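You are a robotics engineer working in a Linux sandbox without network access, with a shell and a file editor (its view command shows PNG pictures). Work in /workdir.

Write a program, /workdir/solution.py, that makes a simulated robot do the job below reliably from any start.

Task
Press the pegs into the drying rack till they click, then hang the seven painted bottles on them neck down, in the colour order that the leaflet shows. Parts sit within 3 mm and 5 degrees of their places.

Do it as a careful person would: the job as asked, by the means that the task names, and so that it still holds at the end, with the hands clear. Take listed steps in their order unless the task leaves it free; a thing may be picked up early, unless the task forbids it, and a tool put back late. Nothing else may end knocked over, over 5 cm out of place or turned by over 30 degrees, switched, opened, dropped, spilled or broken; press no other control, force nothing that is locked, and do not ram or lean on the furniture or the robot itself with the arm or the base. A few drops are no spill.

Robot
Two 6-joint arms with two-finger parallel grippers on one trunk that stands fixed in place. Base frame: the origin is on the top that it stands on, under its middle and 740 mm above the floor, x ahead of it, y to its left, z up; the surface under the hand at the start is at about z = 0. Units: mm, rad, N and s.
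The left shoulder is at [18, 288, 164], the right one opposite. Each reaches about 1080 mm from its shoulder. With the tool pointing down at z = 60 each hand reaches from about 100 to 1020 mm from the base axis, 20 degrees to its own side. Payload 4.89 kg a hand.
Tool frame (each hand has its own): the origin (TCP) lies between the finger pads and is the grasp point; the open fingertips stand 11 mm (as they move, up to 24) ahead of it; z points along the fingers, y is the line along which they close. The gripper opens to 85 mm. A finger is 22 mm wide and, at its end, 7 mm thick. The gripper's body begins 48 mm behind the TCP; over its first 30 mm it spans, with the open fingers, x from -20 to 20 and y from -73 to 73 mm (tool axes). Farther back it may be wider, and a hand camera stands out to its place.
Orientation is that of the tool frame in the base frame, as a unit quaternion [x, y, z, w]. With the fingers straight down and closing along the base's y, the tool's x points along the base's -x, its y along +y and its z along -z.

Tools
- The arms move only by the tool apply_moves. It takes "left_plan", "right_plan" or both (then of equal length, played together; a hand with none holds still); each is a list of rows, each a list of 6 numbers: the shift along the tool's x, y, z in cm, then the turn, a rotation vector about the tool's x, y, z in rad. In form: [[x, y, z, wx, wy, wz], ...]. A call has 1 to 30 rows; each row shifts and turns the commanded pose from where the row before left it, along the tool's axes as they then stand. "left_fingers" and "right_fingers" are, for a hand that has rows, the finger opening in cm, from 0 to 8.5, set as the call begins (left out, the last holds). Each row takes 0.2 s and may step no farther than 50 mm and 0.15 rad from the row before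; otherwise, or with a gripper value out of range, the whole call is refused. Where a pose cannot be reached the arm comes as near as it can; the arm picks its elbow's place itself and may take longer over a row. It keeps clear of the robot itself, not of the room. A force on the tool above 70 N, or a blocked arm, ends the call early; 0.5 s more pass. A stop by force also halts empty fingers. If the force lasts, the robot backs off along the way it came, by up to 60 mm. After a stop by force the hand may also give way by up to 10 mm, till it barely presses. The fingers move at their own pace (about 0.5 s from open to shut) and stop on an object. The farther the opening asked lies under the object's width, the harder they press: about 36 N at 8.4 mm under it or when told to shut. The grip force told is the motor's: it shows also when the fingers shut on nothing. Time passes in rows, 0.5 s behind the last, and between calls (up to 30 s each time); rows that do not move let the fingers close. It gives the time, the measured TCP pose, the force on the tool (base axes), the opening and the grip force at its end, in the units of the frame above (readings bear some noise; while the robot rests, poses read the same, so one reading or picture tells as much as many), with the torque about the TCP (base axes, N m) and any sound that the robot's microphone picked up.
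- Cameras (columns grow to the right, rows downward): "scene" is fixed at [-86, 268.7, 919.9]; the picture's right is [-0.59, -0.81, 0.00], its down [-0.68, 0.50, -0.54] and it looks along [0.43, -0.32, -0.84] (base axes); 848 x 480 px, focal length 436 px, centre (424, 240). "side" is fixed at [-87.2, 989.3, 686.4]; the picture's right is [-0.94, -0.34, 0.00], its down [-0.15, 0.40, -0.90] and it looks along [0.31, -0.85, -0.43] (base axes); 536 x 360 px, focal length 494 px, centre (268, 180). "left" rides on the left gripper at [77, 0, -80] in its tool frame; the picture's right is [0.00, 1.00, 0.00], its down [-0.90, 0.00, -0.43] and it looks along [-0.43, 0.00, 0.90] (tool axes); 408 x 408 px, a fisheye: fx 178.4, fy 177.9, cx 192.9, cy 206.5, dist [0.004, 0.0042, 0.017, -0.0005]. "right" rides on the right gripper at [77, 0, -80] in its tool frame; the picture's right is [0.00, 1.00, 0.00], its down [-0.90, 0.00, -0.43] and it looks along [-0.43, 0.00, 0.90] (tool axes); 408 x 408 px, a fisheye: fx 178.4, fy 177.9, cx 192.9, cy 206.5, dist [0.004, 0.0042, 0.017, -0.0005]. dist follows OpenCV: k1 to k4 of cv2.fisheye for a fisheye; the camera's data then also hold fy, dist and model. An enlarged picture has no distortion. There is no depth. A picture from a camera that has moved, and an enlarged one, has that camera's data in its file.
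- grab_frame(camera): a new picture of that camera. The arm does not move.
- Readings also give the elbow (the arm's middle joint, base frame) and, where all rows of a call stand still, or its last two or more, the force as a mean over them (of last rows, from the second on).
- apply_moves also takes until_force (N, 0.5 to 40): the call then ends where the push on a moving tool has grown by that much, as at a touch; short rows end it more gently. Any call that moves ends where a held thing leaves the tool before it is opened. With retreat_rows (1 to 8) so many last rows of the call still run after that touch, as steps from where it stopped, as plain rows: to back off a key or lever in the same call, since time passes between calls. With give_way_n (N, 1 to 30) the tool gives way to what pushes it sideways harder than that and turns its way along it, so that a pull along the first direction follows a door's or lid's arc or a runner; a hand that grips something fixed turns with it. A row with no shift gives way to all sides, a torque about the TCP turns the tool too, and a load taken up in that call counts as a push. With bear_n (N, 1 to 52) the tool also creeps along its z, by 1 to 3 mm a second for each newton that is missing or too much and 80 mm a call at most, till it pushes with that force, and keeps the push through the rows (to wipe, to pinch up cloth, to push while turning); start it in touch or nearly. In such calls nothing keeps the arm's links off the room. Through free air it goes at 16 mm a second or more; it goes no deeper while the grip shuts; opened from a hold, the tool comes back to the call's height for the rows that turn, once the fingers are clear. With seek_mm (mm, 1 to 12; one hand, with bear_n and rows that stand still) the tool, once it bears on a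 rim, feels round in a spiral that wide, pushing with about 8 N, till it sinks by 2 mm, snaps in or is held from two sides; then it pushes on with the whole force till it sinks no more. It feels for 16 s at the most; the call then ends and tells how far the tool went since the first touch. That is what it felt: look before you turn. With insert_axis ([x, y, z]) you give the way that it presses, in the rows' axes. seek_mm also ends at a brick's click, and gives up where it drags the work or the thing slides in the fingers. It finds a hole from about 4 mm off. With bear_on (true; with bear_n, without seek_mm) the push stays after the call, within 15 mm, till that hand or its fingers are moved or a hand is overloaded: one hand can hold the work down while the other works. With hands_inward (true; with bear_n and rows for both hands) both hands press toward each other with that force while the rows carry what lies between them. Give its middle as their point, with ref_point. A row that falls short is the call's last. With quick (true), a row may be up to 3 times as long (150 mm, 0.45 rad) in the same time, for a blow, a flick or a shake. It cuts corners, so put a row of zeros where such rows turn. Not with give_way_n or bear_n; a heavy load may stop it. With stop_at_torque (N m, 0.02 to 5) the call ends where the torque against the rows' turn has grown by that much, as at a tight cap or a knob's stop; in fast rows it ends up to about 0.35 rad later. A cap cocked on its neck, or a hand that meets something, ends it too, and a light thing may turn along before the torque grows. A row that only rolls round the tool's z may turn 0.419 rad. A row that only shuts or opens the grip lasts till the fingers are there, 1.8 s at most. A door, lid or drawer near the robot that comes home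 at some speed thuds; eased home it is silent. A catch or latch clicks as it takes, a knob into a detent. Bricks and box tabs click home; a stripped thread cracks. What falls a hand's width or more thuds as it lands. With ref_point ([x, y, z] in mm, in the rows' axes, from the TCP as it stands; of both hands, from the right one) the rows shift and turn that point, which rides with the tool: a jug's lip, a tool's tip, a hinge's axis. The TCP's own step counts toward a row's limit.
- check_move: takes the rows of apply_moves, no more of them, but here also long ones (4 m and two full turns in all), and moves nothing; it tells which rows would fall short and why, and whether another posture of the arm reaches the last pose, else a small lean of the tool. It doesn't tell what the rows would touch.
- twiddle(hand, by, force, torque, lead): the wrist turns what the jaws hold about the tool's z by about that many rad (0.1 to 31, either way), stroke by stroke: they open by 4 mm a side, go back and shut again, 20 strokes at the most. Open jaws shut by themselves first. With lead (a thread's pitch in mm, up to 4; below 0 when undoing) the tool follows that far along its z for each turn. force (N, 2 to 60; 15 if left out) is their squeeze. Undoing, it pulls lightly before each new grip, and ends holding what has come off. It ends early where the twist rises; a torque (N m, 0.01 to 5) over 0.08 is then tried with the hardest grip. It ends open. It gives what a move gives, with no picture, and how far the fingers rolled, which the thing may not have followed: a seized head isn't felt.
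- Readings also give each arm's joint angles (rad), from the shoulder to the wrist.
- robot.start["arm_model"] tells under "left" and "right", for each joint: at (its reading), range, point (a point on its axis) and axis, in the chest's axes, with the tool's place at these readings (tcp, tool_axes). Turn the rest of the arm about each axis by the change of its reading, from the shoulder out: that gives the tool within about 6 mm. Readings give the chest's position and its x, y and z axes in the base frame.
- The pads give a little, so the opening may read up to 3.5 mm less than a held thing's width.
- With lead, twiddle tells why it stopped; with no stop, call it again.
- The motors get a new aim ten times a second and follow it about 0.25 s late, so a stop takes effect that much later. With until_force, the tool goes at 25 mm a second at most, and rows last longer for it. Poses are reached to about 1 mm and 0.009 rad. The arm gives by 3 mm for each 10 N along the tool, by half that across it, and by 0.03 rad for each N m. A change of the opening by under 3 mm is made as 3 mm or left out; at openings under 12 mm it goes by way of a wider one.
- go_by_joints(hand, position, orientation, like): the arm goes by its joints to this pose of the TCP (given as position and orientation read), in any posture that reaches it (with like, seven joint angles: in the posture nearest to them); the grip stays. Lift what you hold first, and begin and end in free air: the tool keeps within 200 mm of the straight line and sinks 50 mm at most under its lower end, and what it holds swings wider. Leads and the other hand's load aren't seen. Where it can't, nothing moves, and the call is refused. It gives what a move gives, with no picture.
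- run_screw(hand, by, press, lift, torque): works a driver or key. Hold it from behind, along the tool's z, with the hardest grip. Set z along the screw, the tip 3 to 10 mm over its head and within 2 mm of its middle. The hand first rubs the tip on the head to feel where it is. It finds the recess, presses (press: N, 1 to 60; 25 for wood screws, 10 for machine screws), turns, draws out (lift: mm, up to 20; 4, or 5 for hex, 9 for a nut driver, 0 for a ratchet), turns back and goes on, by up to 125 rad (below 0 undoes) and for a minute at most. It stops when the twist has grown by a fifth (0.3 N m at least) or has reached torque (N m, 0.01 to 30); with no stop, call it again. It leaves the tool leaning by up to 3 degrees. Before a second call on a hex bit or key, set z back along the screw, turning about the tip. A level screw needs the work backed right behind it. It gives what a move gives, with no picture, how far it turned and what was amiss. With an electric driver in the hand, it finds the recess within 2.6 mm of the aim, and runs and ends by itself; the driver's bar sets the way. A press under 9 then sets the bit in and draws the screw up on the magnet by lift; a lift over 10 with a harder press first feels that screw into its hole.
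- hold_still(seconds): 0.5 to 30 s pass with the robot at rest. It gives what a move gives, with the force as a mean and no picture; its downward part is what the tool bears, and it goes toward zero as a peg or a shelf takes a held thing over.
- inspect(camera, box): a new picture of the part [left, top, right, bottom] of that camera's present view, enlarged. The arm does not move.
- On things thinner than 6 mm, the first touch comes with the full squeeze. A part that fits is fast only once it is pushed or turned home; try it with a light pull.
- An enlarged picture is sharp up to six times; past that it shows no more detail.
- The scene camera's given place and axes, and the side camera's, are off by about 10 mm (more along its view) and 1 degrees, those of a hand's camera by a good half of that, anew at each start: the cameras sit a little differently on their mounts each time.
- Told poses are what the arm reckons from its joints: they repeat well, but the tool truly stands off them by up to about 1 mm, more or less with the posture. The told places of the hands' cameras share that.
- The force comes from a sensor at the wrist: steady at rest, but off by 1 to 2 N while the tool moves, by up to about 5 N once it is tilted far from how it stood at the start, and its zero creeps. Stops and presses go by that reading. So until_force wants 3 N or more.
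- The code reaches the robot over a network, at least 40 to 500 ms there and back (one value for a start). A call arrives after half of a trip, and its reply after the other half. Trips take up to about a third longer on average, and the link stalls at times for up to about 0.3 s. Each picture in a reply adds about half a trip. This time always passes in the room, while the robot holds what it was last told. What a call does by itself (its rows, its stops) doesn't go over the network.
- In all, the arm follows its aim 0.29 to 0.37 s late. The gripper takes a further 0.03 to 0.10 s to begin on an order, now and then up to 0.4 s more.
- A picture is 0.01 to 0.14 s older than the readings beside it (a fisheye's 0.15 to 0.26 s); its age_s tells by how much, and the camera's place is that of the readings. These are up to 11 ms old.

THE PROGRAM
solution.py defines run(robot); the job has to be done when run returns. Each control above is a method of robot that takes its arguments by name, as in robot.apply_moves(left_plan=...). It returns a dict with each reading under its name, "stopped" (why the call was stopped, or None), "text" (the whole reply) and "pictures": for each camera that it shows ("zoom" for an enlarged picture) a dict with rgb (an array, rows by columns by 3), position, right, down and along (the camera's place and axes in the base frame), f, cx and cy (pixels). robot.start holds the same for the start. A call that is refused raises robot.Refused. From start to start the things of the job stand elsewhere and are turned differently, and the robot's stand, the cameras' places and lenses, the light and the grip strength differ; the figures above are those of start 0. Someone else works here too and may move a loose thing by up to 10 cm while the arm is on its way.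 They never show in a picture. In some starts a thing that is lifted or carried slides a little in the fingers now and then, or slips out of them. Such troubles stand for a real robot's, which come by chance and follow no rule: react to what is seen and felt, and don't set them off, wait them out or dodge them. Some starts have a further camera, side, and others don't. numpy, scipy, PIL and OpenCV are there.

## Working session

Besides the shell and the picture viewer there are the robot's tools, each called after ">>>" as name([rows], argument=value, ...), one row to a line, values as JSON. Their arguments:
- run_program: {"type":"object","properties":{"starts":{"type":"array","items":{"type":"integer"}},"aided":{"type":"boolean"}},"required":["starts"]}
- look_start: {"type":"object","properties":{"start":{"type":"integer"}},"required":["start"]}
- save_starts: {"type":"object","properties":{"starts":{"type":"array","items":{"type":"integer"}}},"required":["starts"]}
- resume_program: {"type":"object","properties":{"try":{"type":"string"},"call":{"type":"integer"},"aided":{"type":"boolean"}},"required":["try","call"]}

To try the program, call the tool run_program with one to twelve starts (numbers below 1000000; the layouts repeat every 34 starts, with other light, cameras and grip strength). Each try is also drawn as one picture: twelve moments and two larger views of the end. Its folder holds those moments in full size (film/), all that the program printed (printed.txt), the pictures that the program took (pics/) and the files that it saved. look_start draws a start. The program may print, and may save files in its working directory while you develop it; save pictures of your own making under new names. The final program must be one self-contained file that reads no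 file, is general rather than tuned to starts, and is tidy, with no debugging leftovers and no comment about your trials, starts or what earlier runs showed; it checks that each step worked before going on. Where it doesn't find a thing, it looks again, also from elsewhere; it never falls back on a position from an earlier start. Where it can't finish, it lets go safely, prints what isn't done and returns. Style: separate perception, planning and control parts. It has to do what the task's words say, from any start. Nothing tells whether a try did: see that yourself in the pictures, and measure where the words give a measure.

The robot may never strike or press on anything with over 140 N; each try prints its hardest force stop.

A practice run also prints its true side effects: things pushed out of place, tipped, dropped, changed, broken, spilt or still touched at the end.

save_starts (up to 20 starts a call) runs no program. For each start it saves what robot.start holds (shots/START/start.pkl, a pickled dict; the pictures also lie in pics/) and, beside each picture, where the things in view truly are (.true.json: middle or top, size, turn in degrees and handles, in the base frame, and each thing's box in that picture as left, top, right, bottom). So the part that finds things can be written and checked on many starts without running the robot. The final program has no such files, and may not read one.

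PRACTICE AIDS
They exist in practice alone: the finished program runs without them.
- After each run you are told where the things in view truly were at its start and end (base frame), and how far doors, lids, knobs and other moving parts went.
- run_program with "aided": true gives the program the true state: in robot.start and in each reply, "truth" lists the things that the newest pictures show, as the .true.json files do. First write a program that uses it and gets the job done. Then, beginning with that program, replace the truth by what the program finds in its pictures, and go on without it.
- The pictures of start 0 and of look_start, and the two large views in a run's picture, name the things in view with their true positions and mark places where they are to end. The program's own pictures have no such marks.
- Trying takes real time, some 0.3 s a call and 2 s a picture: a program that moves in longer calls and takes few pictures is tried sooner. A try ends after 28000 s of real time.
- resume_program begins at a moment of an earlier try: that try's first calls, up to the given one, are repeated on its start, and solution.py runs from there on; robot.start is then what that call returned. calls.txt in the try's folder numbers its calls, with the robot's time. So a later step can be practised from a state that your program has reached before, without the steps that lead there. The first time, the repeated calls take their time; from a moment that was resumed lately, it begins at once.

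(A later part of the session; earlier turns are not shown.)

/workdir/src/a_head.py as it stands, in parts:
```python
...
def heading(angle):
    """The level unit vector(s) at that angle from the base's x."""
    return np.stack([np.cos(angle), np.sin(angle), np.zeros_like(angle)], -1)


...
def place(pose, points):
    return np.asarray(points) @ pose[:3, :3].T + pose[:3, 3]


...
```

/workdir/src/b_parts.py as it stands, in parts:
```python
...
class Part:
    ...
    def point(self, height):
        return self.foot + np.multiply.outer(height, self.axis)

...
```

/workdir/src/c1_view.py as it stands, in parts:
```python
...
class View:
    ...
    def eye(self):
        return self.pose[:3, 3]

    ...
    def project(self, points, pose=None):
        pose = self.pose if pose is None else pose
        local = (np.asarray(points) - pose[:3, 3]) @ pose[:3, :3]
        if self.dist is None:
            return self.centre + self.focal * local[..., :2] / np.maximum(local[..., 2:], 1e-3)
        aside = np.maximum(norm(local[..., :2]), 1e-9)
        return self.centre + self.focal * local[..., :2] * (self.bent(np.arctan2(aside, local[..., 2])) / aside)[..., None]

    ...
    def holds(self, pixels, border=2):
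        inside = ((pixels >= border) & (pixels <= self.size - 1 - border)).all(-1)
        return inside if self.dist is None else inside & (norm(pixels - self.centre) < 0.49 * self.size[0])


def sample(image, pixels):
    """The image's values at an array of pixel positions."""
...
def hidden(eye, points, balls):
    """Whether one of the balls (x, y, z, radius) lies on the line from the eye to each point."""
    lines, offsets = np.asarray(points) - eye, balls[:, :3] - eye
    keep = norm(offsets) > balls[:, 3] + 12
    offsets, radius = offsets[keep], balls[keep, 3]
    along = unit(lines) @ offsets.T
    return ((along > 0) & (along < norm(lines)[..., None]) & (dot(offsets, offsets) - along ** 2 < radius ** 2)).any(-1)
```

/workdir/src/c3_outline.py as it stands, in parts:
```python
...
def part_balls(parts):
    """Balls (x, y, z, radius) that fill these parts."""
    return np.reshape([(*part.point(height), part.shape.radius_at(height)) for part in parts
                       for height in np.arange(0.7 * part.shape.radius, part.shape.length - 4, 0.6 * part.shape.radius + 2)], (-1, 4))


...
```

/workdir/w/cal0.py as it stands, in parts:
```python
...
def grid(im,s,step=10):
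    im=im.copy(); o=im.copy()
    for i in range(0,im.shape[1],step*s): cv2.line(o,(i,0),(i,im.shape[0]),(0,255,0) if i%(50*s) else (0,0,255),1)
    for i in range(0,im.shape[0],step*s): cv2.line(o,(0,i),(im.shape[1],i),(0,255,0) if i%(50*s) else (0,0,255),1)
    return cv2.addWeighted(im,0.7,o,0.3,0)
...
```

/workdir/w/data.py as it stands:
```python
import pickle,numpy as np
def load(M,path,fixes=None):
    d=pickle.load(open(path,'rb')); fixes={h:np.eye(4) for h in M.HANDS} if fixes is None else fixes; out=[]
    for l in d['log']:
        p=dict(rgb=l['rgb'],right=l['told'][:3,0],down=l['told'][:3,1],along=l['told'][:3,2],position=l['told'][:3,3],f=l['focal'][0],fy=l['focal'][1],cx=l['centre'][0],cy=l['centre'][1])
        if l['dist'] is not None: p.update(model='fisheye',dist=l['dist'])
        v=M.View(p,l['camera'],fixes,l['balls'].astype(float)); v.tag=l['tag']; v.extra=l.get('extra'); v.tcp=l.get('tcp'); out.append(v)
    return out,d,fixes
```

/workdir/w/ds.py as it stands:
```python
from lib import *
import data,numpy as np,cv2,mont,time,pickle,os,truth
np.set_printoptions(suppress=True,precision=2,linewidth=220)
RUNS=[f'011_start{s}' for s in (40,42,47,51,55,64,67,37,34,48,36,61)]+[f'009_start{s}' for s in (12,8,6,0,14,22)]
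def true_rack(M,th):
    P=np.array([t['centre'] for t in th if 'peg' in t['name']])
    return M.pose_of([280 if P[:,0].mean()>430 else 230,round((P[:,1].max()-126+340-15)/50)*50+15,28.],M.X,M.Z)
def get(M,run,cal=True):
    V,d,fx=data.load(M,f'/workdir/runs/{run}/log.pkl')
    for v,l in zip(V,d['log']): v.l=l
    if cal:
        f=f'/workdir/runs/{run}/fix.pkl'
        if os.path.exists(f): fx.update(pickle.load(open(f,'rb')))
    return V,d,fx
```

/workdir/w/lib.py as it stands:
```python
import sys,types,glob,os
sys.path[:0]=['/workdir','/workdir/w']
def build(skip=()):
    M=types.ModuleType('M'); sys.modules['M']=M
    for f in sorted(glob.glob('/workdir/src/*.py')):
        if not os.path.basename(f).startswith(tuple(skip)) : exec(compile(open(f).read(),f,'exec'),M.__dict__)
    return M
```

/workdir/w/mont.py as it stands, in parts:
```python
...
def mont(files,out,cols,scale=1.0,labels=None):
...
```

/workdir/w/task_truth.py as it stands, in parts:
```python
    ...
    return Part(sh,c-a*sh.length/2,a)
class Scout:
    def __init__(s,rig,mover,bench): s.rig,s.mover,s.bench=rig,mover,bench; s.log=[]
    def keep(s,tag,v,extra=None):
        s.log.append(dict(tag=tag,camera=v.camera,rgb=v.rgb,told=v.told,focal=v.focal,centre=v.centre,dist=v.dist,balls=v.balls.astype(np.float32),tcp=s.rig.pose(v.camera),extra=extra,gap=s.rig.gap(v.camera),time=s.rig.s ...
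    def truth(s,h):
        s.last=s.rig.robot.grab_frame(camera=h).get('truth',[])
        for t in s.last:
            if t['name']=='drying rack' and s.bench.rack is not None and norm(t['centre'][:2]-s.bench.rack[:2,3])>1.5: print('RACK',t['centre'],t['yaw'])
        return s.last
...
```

```bash
cd /workdir/w; cat > v1.py <<'E'
from ds import *
import sys
M=build(); V,d,fx=get(M,sys.argv[1])
T=[v for v in V if v.tag=='tile']
print([(v.rgb.shape,round(v.focal[0]),v.eye.round().tolist()) for v in T[::4]])
ims=[]
for k in range(0,len(T),4): ims+=[T[k+i].rgb[...,::-1] for i in range(4)]
mont.mont(ims,'a.png',6,0.7)
print([(t['name'],t['centre'],t['tilt']) for t in d['truth']])
E
python v1.py 011_start40
```

```text
[((408, 408, 3), 429, [333.0, 122.0, 456.0]), ((408, 408, 3), 535, [330.0, 260.0, 518.0]), ((408, 408, 3), 394, [330.0, -247.0, 447.0]), ((408, 408, 3), 386, [333.0, -402.0, 461.0]), ((408, 408, 3), 513, [334.0, -525.0, 524.0]), ((408, 408, 3), 524, [338.0, 1.0, 520.0])]
[('mini bottle', [263.0, -178.0, 59.0], 0), ('mini bottle', [136.0, -105.0, 20.0], 90), ('mini bottle', [371.0, 110.0, 20.0], 90), ('mini bottle', [283.0, -113.0, 59.0], 0), ('cordial bottle', [388.0, -349.0, 65.0], 0), ('cordial bottle', [383.0, 12.0, 74.0], 0), ('cordial bottle', [382.0, -219.0, 74.0], 0), ('short peg', [460.0, 1.0, 80.0], 0), ('short peg', [460.0, -83.0, 80.0], 0), ('short peg', [460.0, -125.0, 80.0], 0), ('short peg', [460.0, -251.0, 80.0], 0), ('long peg', [460.0, -41.0, 95.0], 0), ('long peg', [460.0, -167.0, 95.0], 0), ('long peg', [460.0, -209.0, 95.0], 0), ('drying rack leaflet', [625.0, 51.0, 133.0], 0), ('fingertip dauber', [431.0, 375.0, 50.0], 2), ('drying rack', [280.0, 215.0, 14.0], 0), ('bottle board', [350.0, -125.0, 22.0], 0)]
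```

View /workdir/w/a.png

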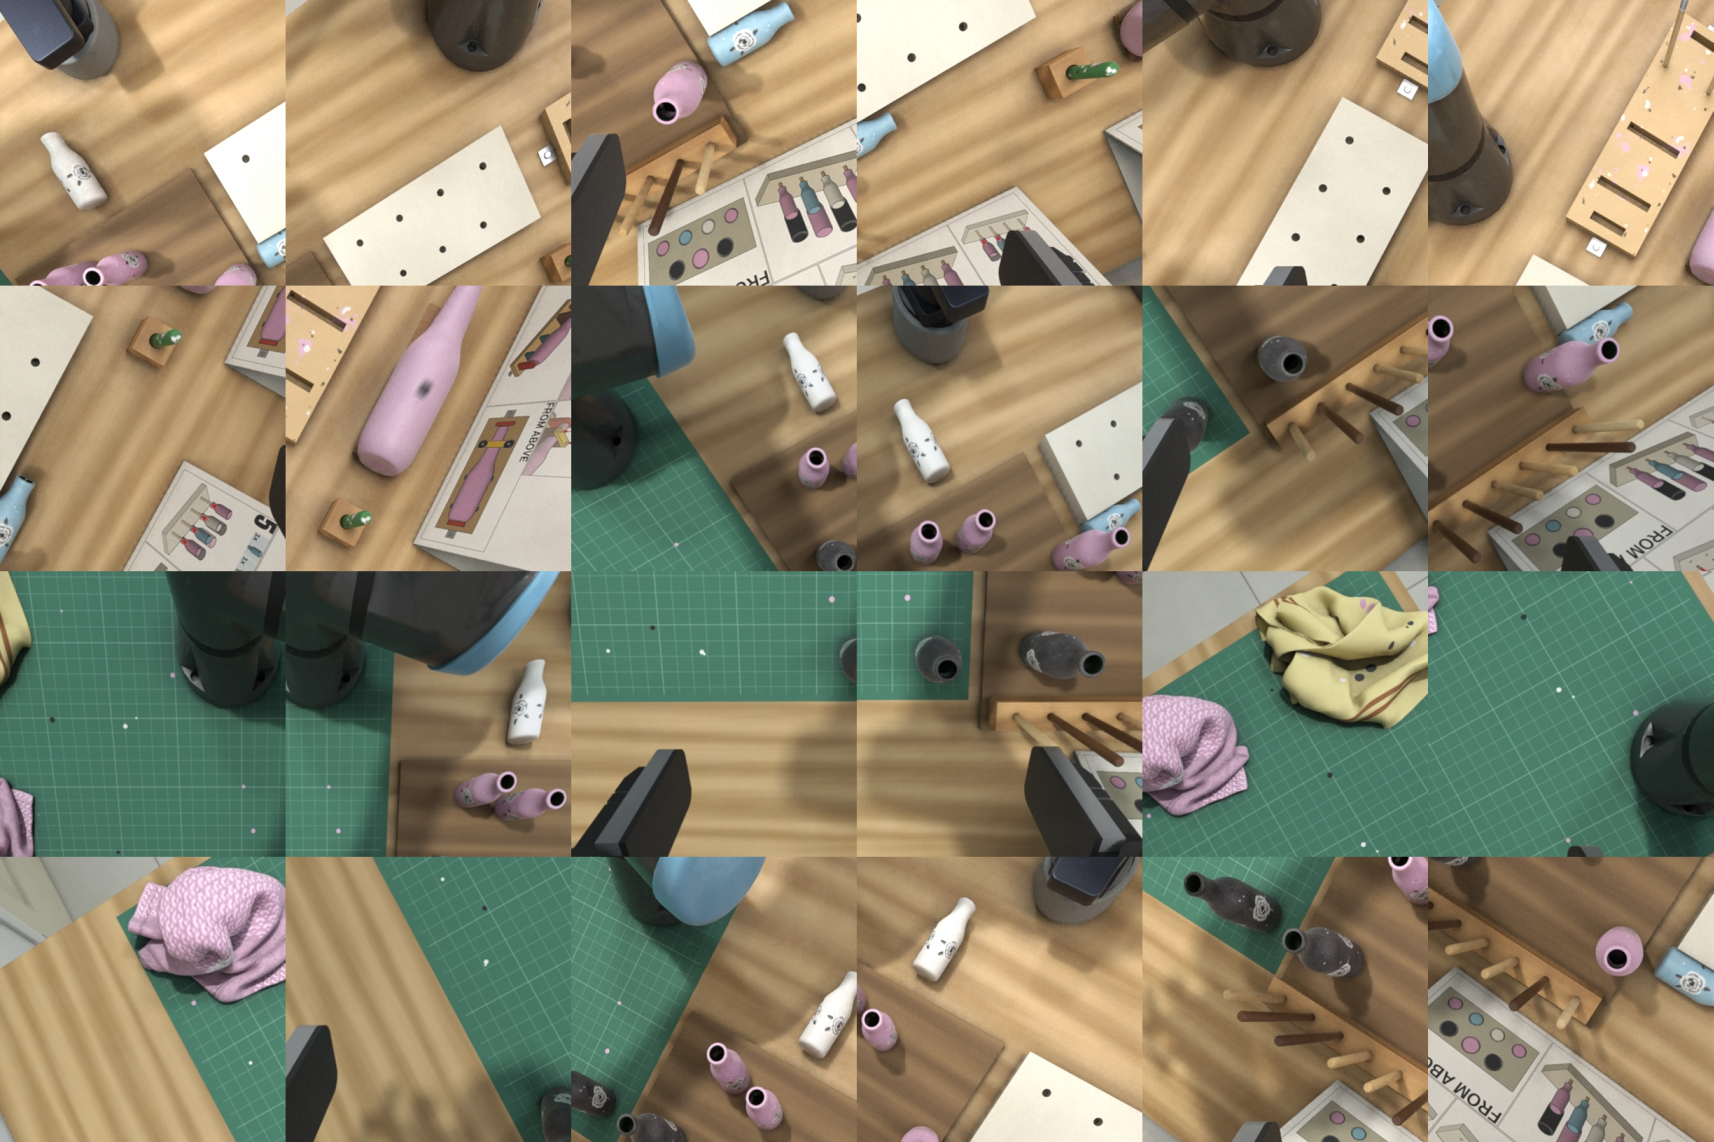

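```bash
cd /workdir/w; cat > c1.py <<'E'
from ds import *
import sys
M=build()
src=open('task_truth.py').read(); exec(src[:src.index('class Scout')],M.__dict__)
out={}; 
for run in RUNS:
    V,d,fx=get(M,run); rack=true_rack(M,d['truth'])
    pts=M.place(rack,np.array([(x,y,0) for x in (-55,0,55) for y in range(-125,126,10)],float))
    W={}
    for h in M.HANDS:
        C=[]
        for v in V:
            if v.camera==h and v.tag=='cal':
                p=v.project(pts); ok=v.holds(p)&~M.hidden(v.eye,pts,v.balls)
                C.append(np.median(M.sample(v.rgb,p[ok]),0))
        C=np.array(C); W[h]=np.median(C,0)
        print(run[4:],h,C[:,1].round().astype(int).tolist(),np.log(C[:,0]/C[:,1]).round(3),np.log(C[:,2]/C[:,1]).round(3))
    parts=[p for p in map(M.part_of,d['truth']) if p is not None]
    for v in V:
        if v.tag!='tile': continue
        for i,p in enumerate(parts):
            pts=p.point(np.linspace(0.3 if p.shape in M.PEGS else 0.15,0.8,14)*p.shape.length)
            px=v.project(pts); ok=v.holds(px)&~M.hidden(v.eye,pts,np.r_[v.balls,M.part_balls([q for q in parts if q is not p])])
            if ok.sum()>8: out.setdefault((run,i,p.shape.name),[]).append(np.median(M.sample(v.rgb,px[ok]),0)/W[v.camera])
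        g=np.stack(np.meshgrid(np.arange(10,400,20),np.arange(10,400,20)),-1).reshape(-1,2)
        out.setdefault('all',[]).append(M.sample(cv2.blur(v.rgb,(3,3)),g)/W[v.camera])
import matplotlib; matplotlib.use('Agg'); import matplotlib.pyplot as P
f,ax=P.subplots(1,2,figsize=(18,9)); A=np.concatenate(out.pop('all'))+0.03
def pl(A,s,e=None):
    L=np.log(A); c=np.clip(A*0.85,0,1)
    ax[0].scatter(L[:,0]-L[:,1],L[:,2]-L[:,1],c=c,s=s,edgecolors=e); ax[1].scatter(L[:,2]-L[:,0],L.mean(1),c=c,s=s,edgecolors=e)
pl(A[::3],3)
pl(np.array([np.median(c,0) for c in out.values()])+0.03,40,'r')
for a in ax: a.grid()
P.tight_layout(); P.savefig('a.png',dpi=85)
E
python c1.py 2>&1 | head -50
```

```text
start40 left [254, 254, 238, 248] [0.   0.   0.03 0.02] [-0.06 -0.04 -0.08 -0.08]
start40 right [227, 225, 243, 210] [0.   0.   0.   0.01] [-0.05 -0.06 -0.06 -0.07]
start42 left [221, 227, 211, 220] [0.07 0.06 0.07 0.07] [-0.1  -0.1  -0.12 -0.12]
start42 right [227, 224, 215, 199] [0.04 0.04 0.04 0.05] [-0.07 -0.07 -0.08 -0.09]
start47 left [239, 222, 226, 239] [0.02 0.02 0.02 0.03] [-0.08 -0.09 -0.08 -0.1 ]
start47 right [214, 201, 189, 213] [0.06 0.07 0.08 0.08] [-0.08 -0.09 -0.09 -0.1 ]
start51 left [218, 208, 229, 200] [0.07 0.06 0.07 0.06] [-0.1  -0.1  -0.1  -0.09]
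start51 right [213, 220, 216, 194] [0.03 0.04 0.04 0.04] [-0.1  -0.1  -0.1  -0.11]
start55 left [208, 182, 182, 188] [0.   0.   0.02 0.  ] [-0.07 -0.07 -0.06 -0.06]
start55 right [249, 236, 238, 228] [0.01 0.02 0.01 0.01] [-0.07 -0.06 -0.05 -0.07]
start64 left [241, 202, 187, 216] [-0.01  0.    0.    0.  ] [-0.04 -0.05 -0.05 -0.04]
start64 right [184, 190, 170, 166] [0.06 0.05 0.05 0.06] [-0.1  -0.09 -0.09 -0.09]
start67 left [225, 205, 194, 186] [0.03 0.03 0.03 0.04] [-0.07 -0.07 -0.07 -0.08]
start67 right [207, 190, 205, 186] [-0.02 -0.03 -0.03 -0.02] [-0.04 -0.04 -0.04 -0.05]
start37 left [230, 224, 192, 222] [0.06 0.06 0.06 0.05] [-0.06 -0.07 -0.08 -0.07]
start37 right [253, 230, 217, 228] [0.   0.05 0.05 0.06] [-0.05 -0.05 -0.06 -0.08]
start34 left [226, 208, 204, 190] [0.07 0.08 0.08 0.09] [-0.13 -0.14 -0.13 -0.14]
start34 right [189, 193, 197, 203] [0.03 0.02 0.03 0.02] [-0.09 -0.1  -0.1  -0.09]
start48 left [212, 184, 168, 190] [0.07 0.08 0.09 0.08] [-0.16 -0.16 -0.16 -0.15]
start48 right [246, 220, 254, 215] [0.03 0.06 0.   0.07] [-0.1  -0.1  -0.09 -0.11]
start36 left [212, 207, 199, 198] [0.07 0.07 0.06 0.07] [-0.12 -0.13 -0.13 -0.14]
start36 right [237, 253, 244, 243] [0.   0.   0.01 0.01] [-0.08 -0.08 -0.09 -0.08]
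start61 left [218, 207, 234, 232] [0.06 0.06 0.05 0.06] [-0.08 -0.08 -0.07 -0.09]
start61 right [200, 198, 203, 191] [0.07 0.07 0.07 0.07] [-0.1  -0.11 -0.11 -0.1 ]
start12 left [214, 212, 225, 228] [0.06 0.06 0.06 0.06] [-0.12 -0.12 -0.11 -0.12]
start12 right [194, 187, 182, 183] [0.07 0.07 0.07 0.07] [-0.16 -0.14 -0.16 -0.16]
start8 left [166, 176, 178, 175] [0.09 0.09 0.09 0.09] [-0.14 -0.13 -0.13 -0.13]
start8 right [184, 221, 194, 188] [0.03 0.03 0.03 0.04] [-0.11 -0.1  -0.11 -0.12]
start6 left [173, 168, 171, 166] [0.03 0.04 0.04 0.04] [-0.1 -0.1 -0.1 -0.1]
start6 right [194, 201, 198, 186] [0.04 0.04 0.04 0.04] [-0.1  -0.1  -0.1  -0.11]
start0 left [179, 190, 168, 164] [0.05 0.05 0.05 0.05] [-0.12 -0.12 -0.11 -0.12]
start0 right [191, 187, 183, 170] [-0.04 -0.04 -0.03 -0.03] [-0.04 -0.04 -0.03 -0.05]
start14 left [250, 255, 254, 203] [0.02 0.   0.   0.03] [-0.05 -0.   -0.04 -0.08]
start14 right [204, 212, 213, 165] [0.01 0.01 0.01 0.02] [-0.03 -0.02 -0.02 -0.04]
start22 left [205, 228, 199, 188] [0.1  0.1  0.11 0.11] [-0.16 -0.15 -0.15 -0.16]
start22 right [246, 246, 254, 235] [0.02 0.02 0.   0.03] [-0.09 -0.09 -0.09 -0.1 ]
Traceback (most recent call last):
  File "/workdir/w/c1.py", line 27, in <module>
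    import matplotlib; matplotlib.use('Agg'); import matplotlib.pyplot as P
    ^^^^^^^^^^^^^^^^^
ModuleNotFoundError: No module named 'matplotlib'
```

View /workdir/w/a.png

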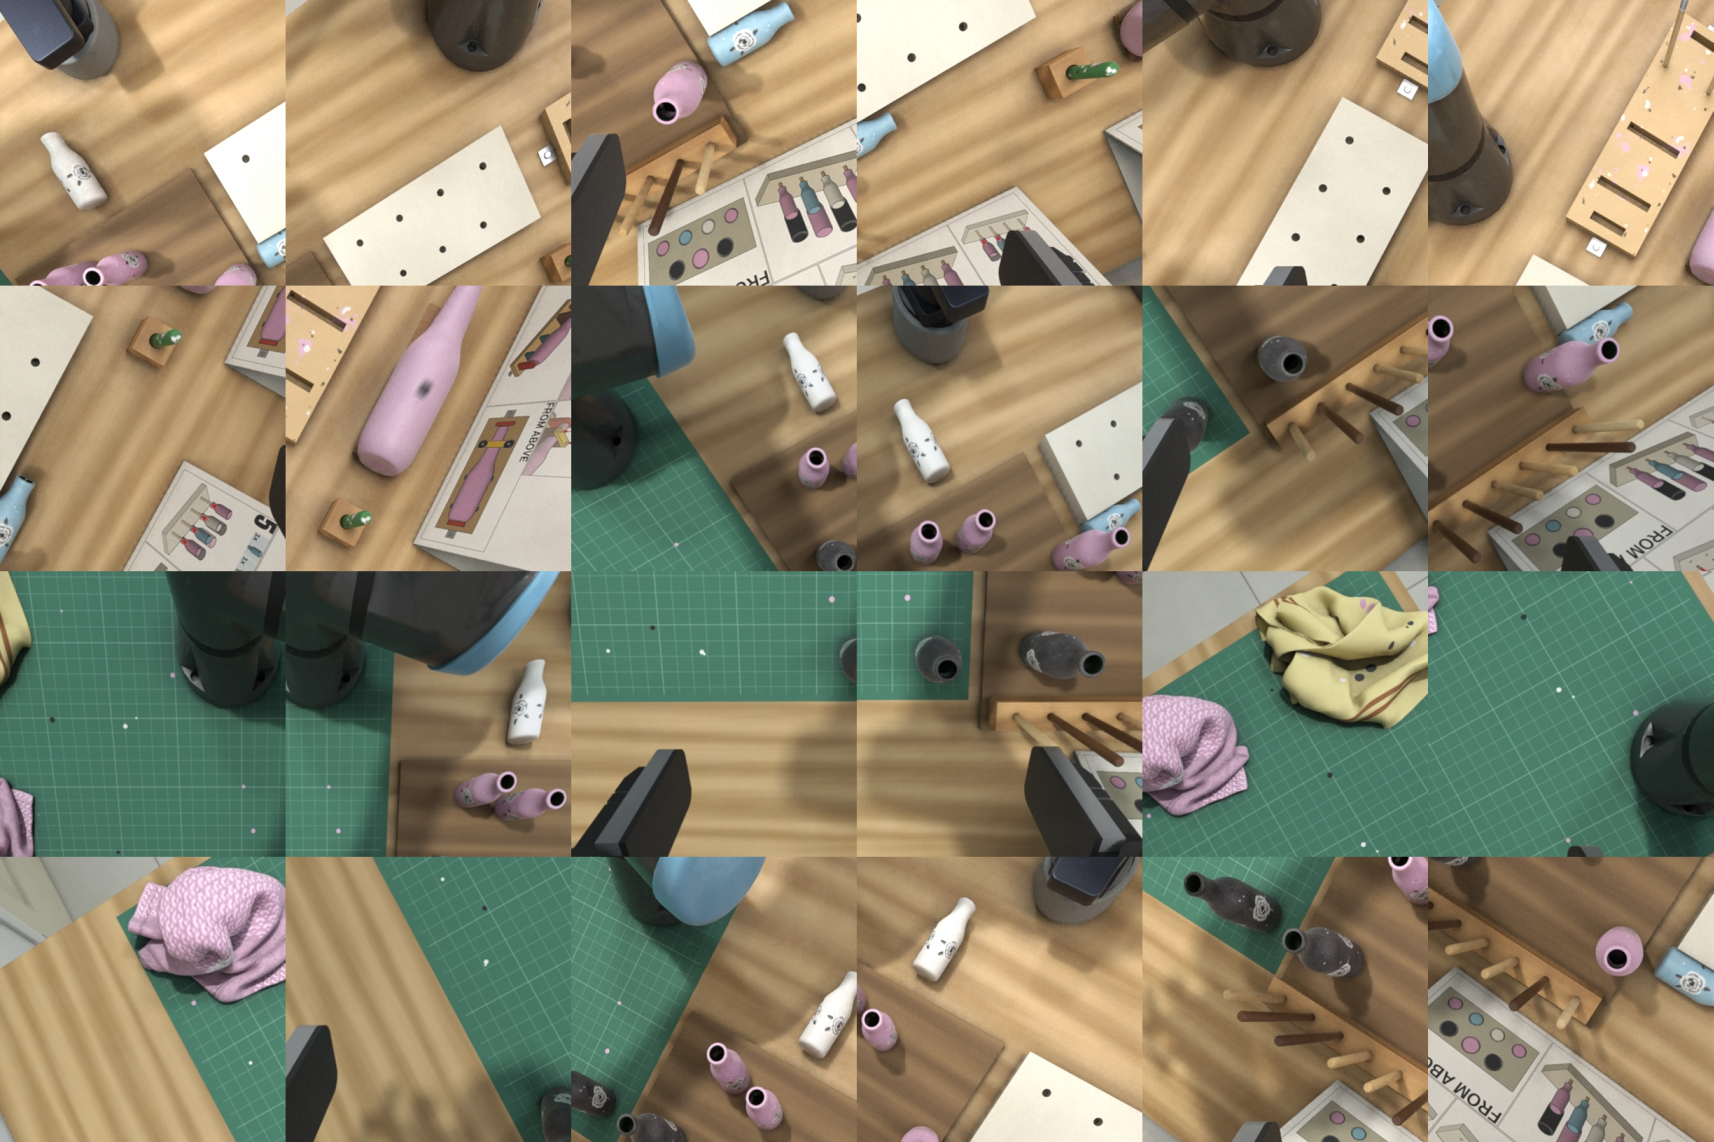

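```bash
cd /workdir/w; python - <<'E'
s=open('c1.py').read()
s=s.replace("            print(run[4:]","            #").replace("        print(run[4:]","        #").replace("/W[v.camera]","")
s=s[:s.index('import matplotlib')]+'''
A=np.concatenate(out.pop('all')); im=np.full((800,1600,3),128,np.uint8)
def pl(A,r):
    L=np.log(A+10.)
    for l,a in zip(L,A):
        c=tuple(int(x) for x in a[::-1])
        for p in ((400+(l[0]-l[1])*500,400-(l[2]-l[1])*500),(1200+(l[2]-l[0])*380,800-(l.mean()-2.6)*250)):
            p=tuple(int(x) for x in p); cv2.circle(im,p,r,c,-1)
            if r>1: cv2.circle(im,p,r,(0,0,255),1)
for k in range(0,801,50): cv2.line(im,(k,0),(k,800),(100,100,100) if k!=400 else (0,0,0)); cv2.line(im,(0,k),(800,k),(100,100,100) if k!=400 else (0,0,0))
pl(A[::2],1); pl(np.array([np.median(c,0) for c in out.values()]),4); cv2.imwrite('a.png',im)
'''
open('c1.py','w').write(s)
E
python c1.py
```

```text
(no output)
```

View /workdir/w/a.png

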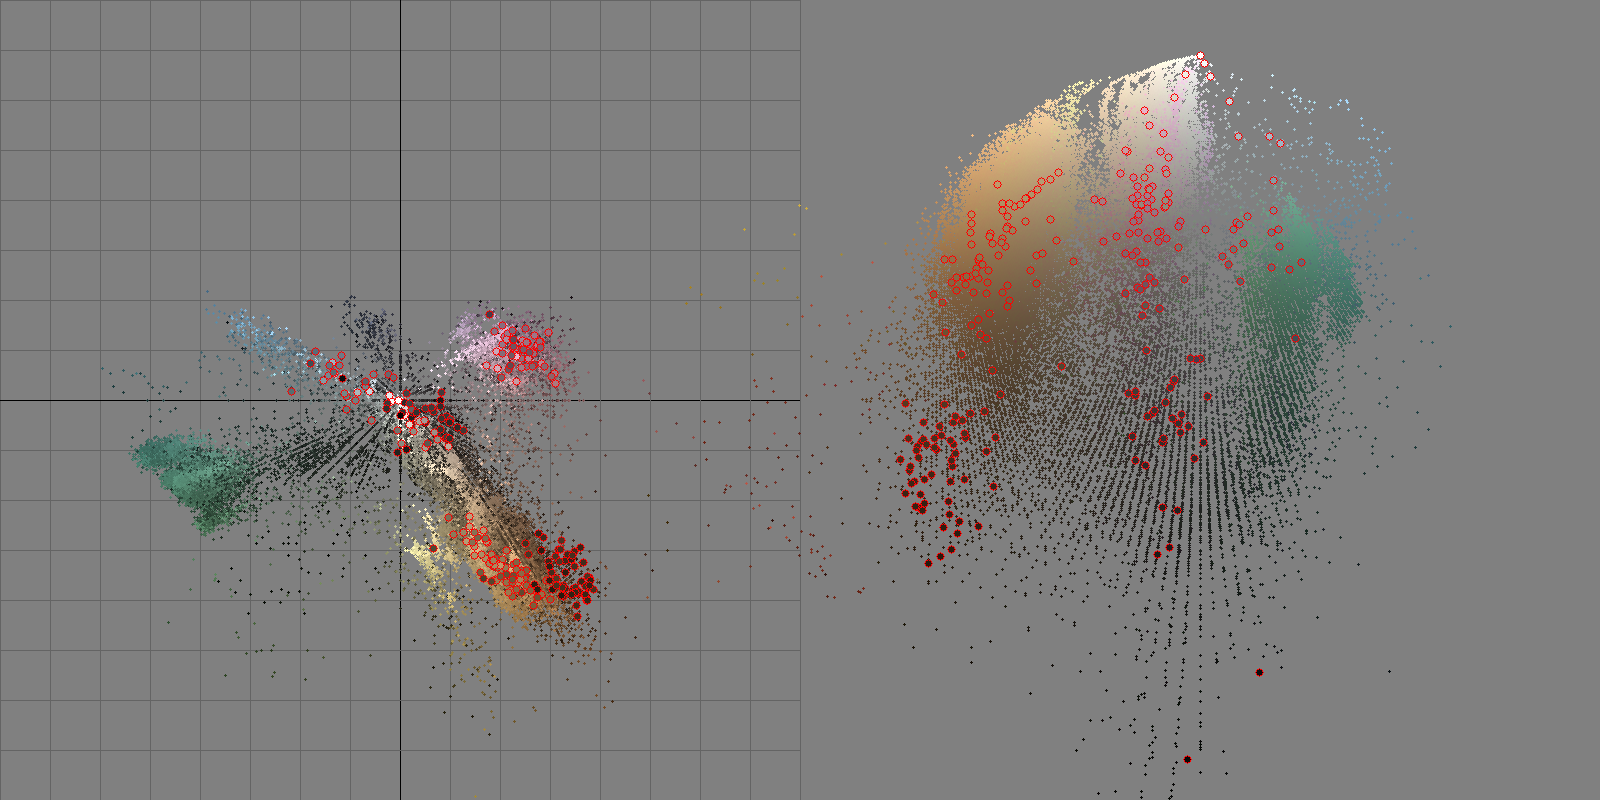

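```bash
cd /workdir/w; cat > l1.py <<'E'
from ds import *
M=build(); ims=[]
for run in RUNS[:8]:
    V,d,fx=get(M,run); L=[t for t in d['truth'] if 'drying rack leaflet' in t['name']][0]; print(L)
    c=np.array(L['centre'],float); f=M.heading(np.radians(L['yaw']+90)); left=np.cross(M.Z,f); up=np.cos(0.54)*M.Z+np.sin(0.54)*f
    foot=c*[1,1,0]-96*f
    U,W=np.meshgrid(np.arange(0,250,0.5),np.arange(200,-20,-0.5)); P=foot-U[...,None]*left+W[...,None]*up
    mid=foot-140*left+50*up
    C=[v for v in V if v.tag=='tile' and v.holds(v.project(mid),40) and not M.hidden(v.eye,mid,v.balls)]
    for v in C[:2]:
        im=M.sample(v.rgb,v.project(P))[...,::-1].copy()
        for k in range(0,500,100): cv2.line(im,(k,0),(k,440),(0,0,255)); cv2.line(im,(0,k),(500,k),(0,0,255))
        ims.append(im)
mont.mont(ims[:12],'a.png',4,0.9)
E
python l1.py
```

```text
{'name': 'drying rack leaflet', 'centre': [625.0, 51.0, 133.0], 'size': [420.0, 193.0, 265.0], 'yaw': -92.0, 'tilt': 0, 'foot_top_z': [0.0, 265.0]}
{'name': 'drying rack leaflet', 'centre': [624.0, 128.0, 133.0], 'size': [420.0, 193.0, 265.0], 'yaw': -93.0, 'tilt': 0, 'foot_top_z': [0.0, 265.0]}
{'name': 'drying rack leaflet', 'centre': [629.0, 216.0, 133.0], 'size': [420.0, 193.0, 265.0], 'yaw': -91.0, 'tilt': 0, 'foot_top_z': [0.0, 265.0]}
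{'name': 'drying rack leaflet', 'centre': [609.0, 132.0, 133.0], 'size': [420.0, 193.0, 265.0], 'yaw': -88.0, 'tilt': 0, 'foot_top_z': [0.0, 265.0]}
{'name': 'drying rack leaflet', 'centre': [607.0, -296.0, 133.0], 'size': [420.0, 193.0, 265.0], 'yaw': -91.0, 'tilt': 0, 'foot_top_z': [0.0, 265.0]}
{'name': 'drying rack leaflet', 'centre': [580.0, -147.0, 133.0], 'size': [420.0, 193.0, 265.0], 'yaw': -91.0, 'tilt': 0, 'foot_top_z': [0.0, 265.0]}
{'name': 'drying rack leaflet', 'centre': [574.0, -120.0, 133.0], 'size': [420.0, 193.0, 265.0], 'yaw': -87.0, 'tilt': 0, 'foot_top_z': [0.0, 265.0]}
{'name': 'drying rack leaflet', 'centre': [612.0, 344.0, 133.0], 'size': [420.0, 193.0, 265.0], 'yaw': -89.0, 'tilt': 0, 'foot_top_z': [0.0, 265.0]}
```

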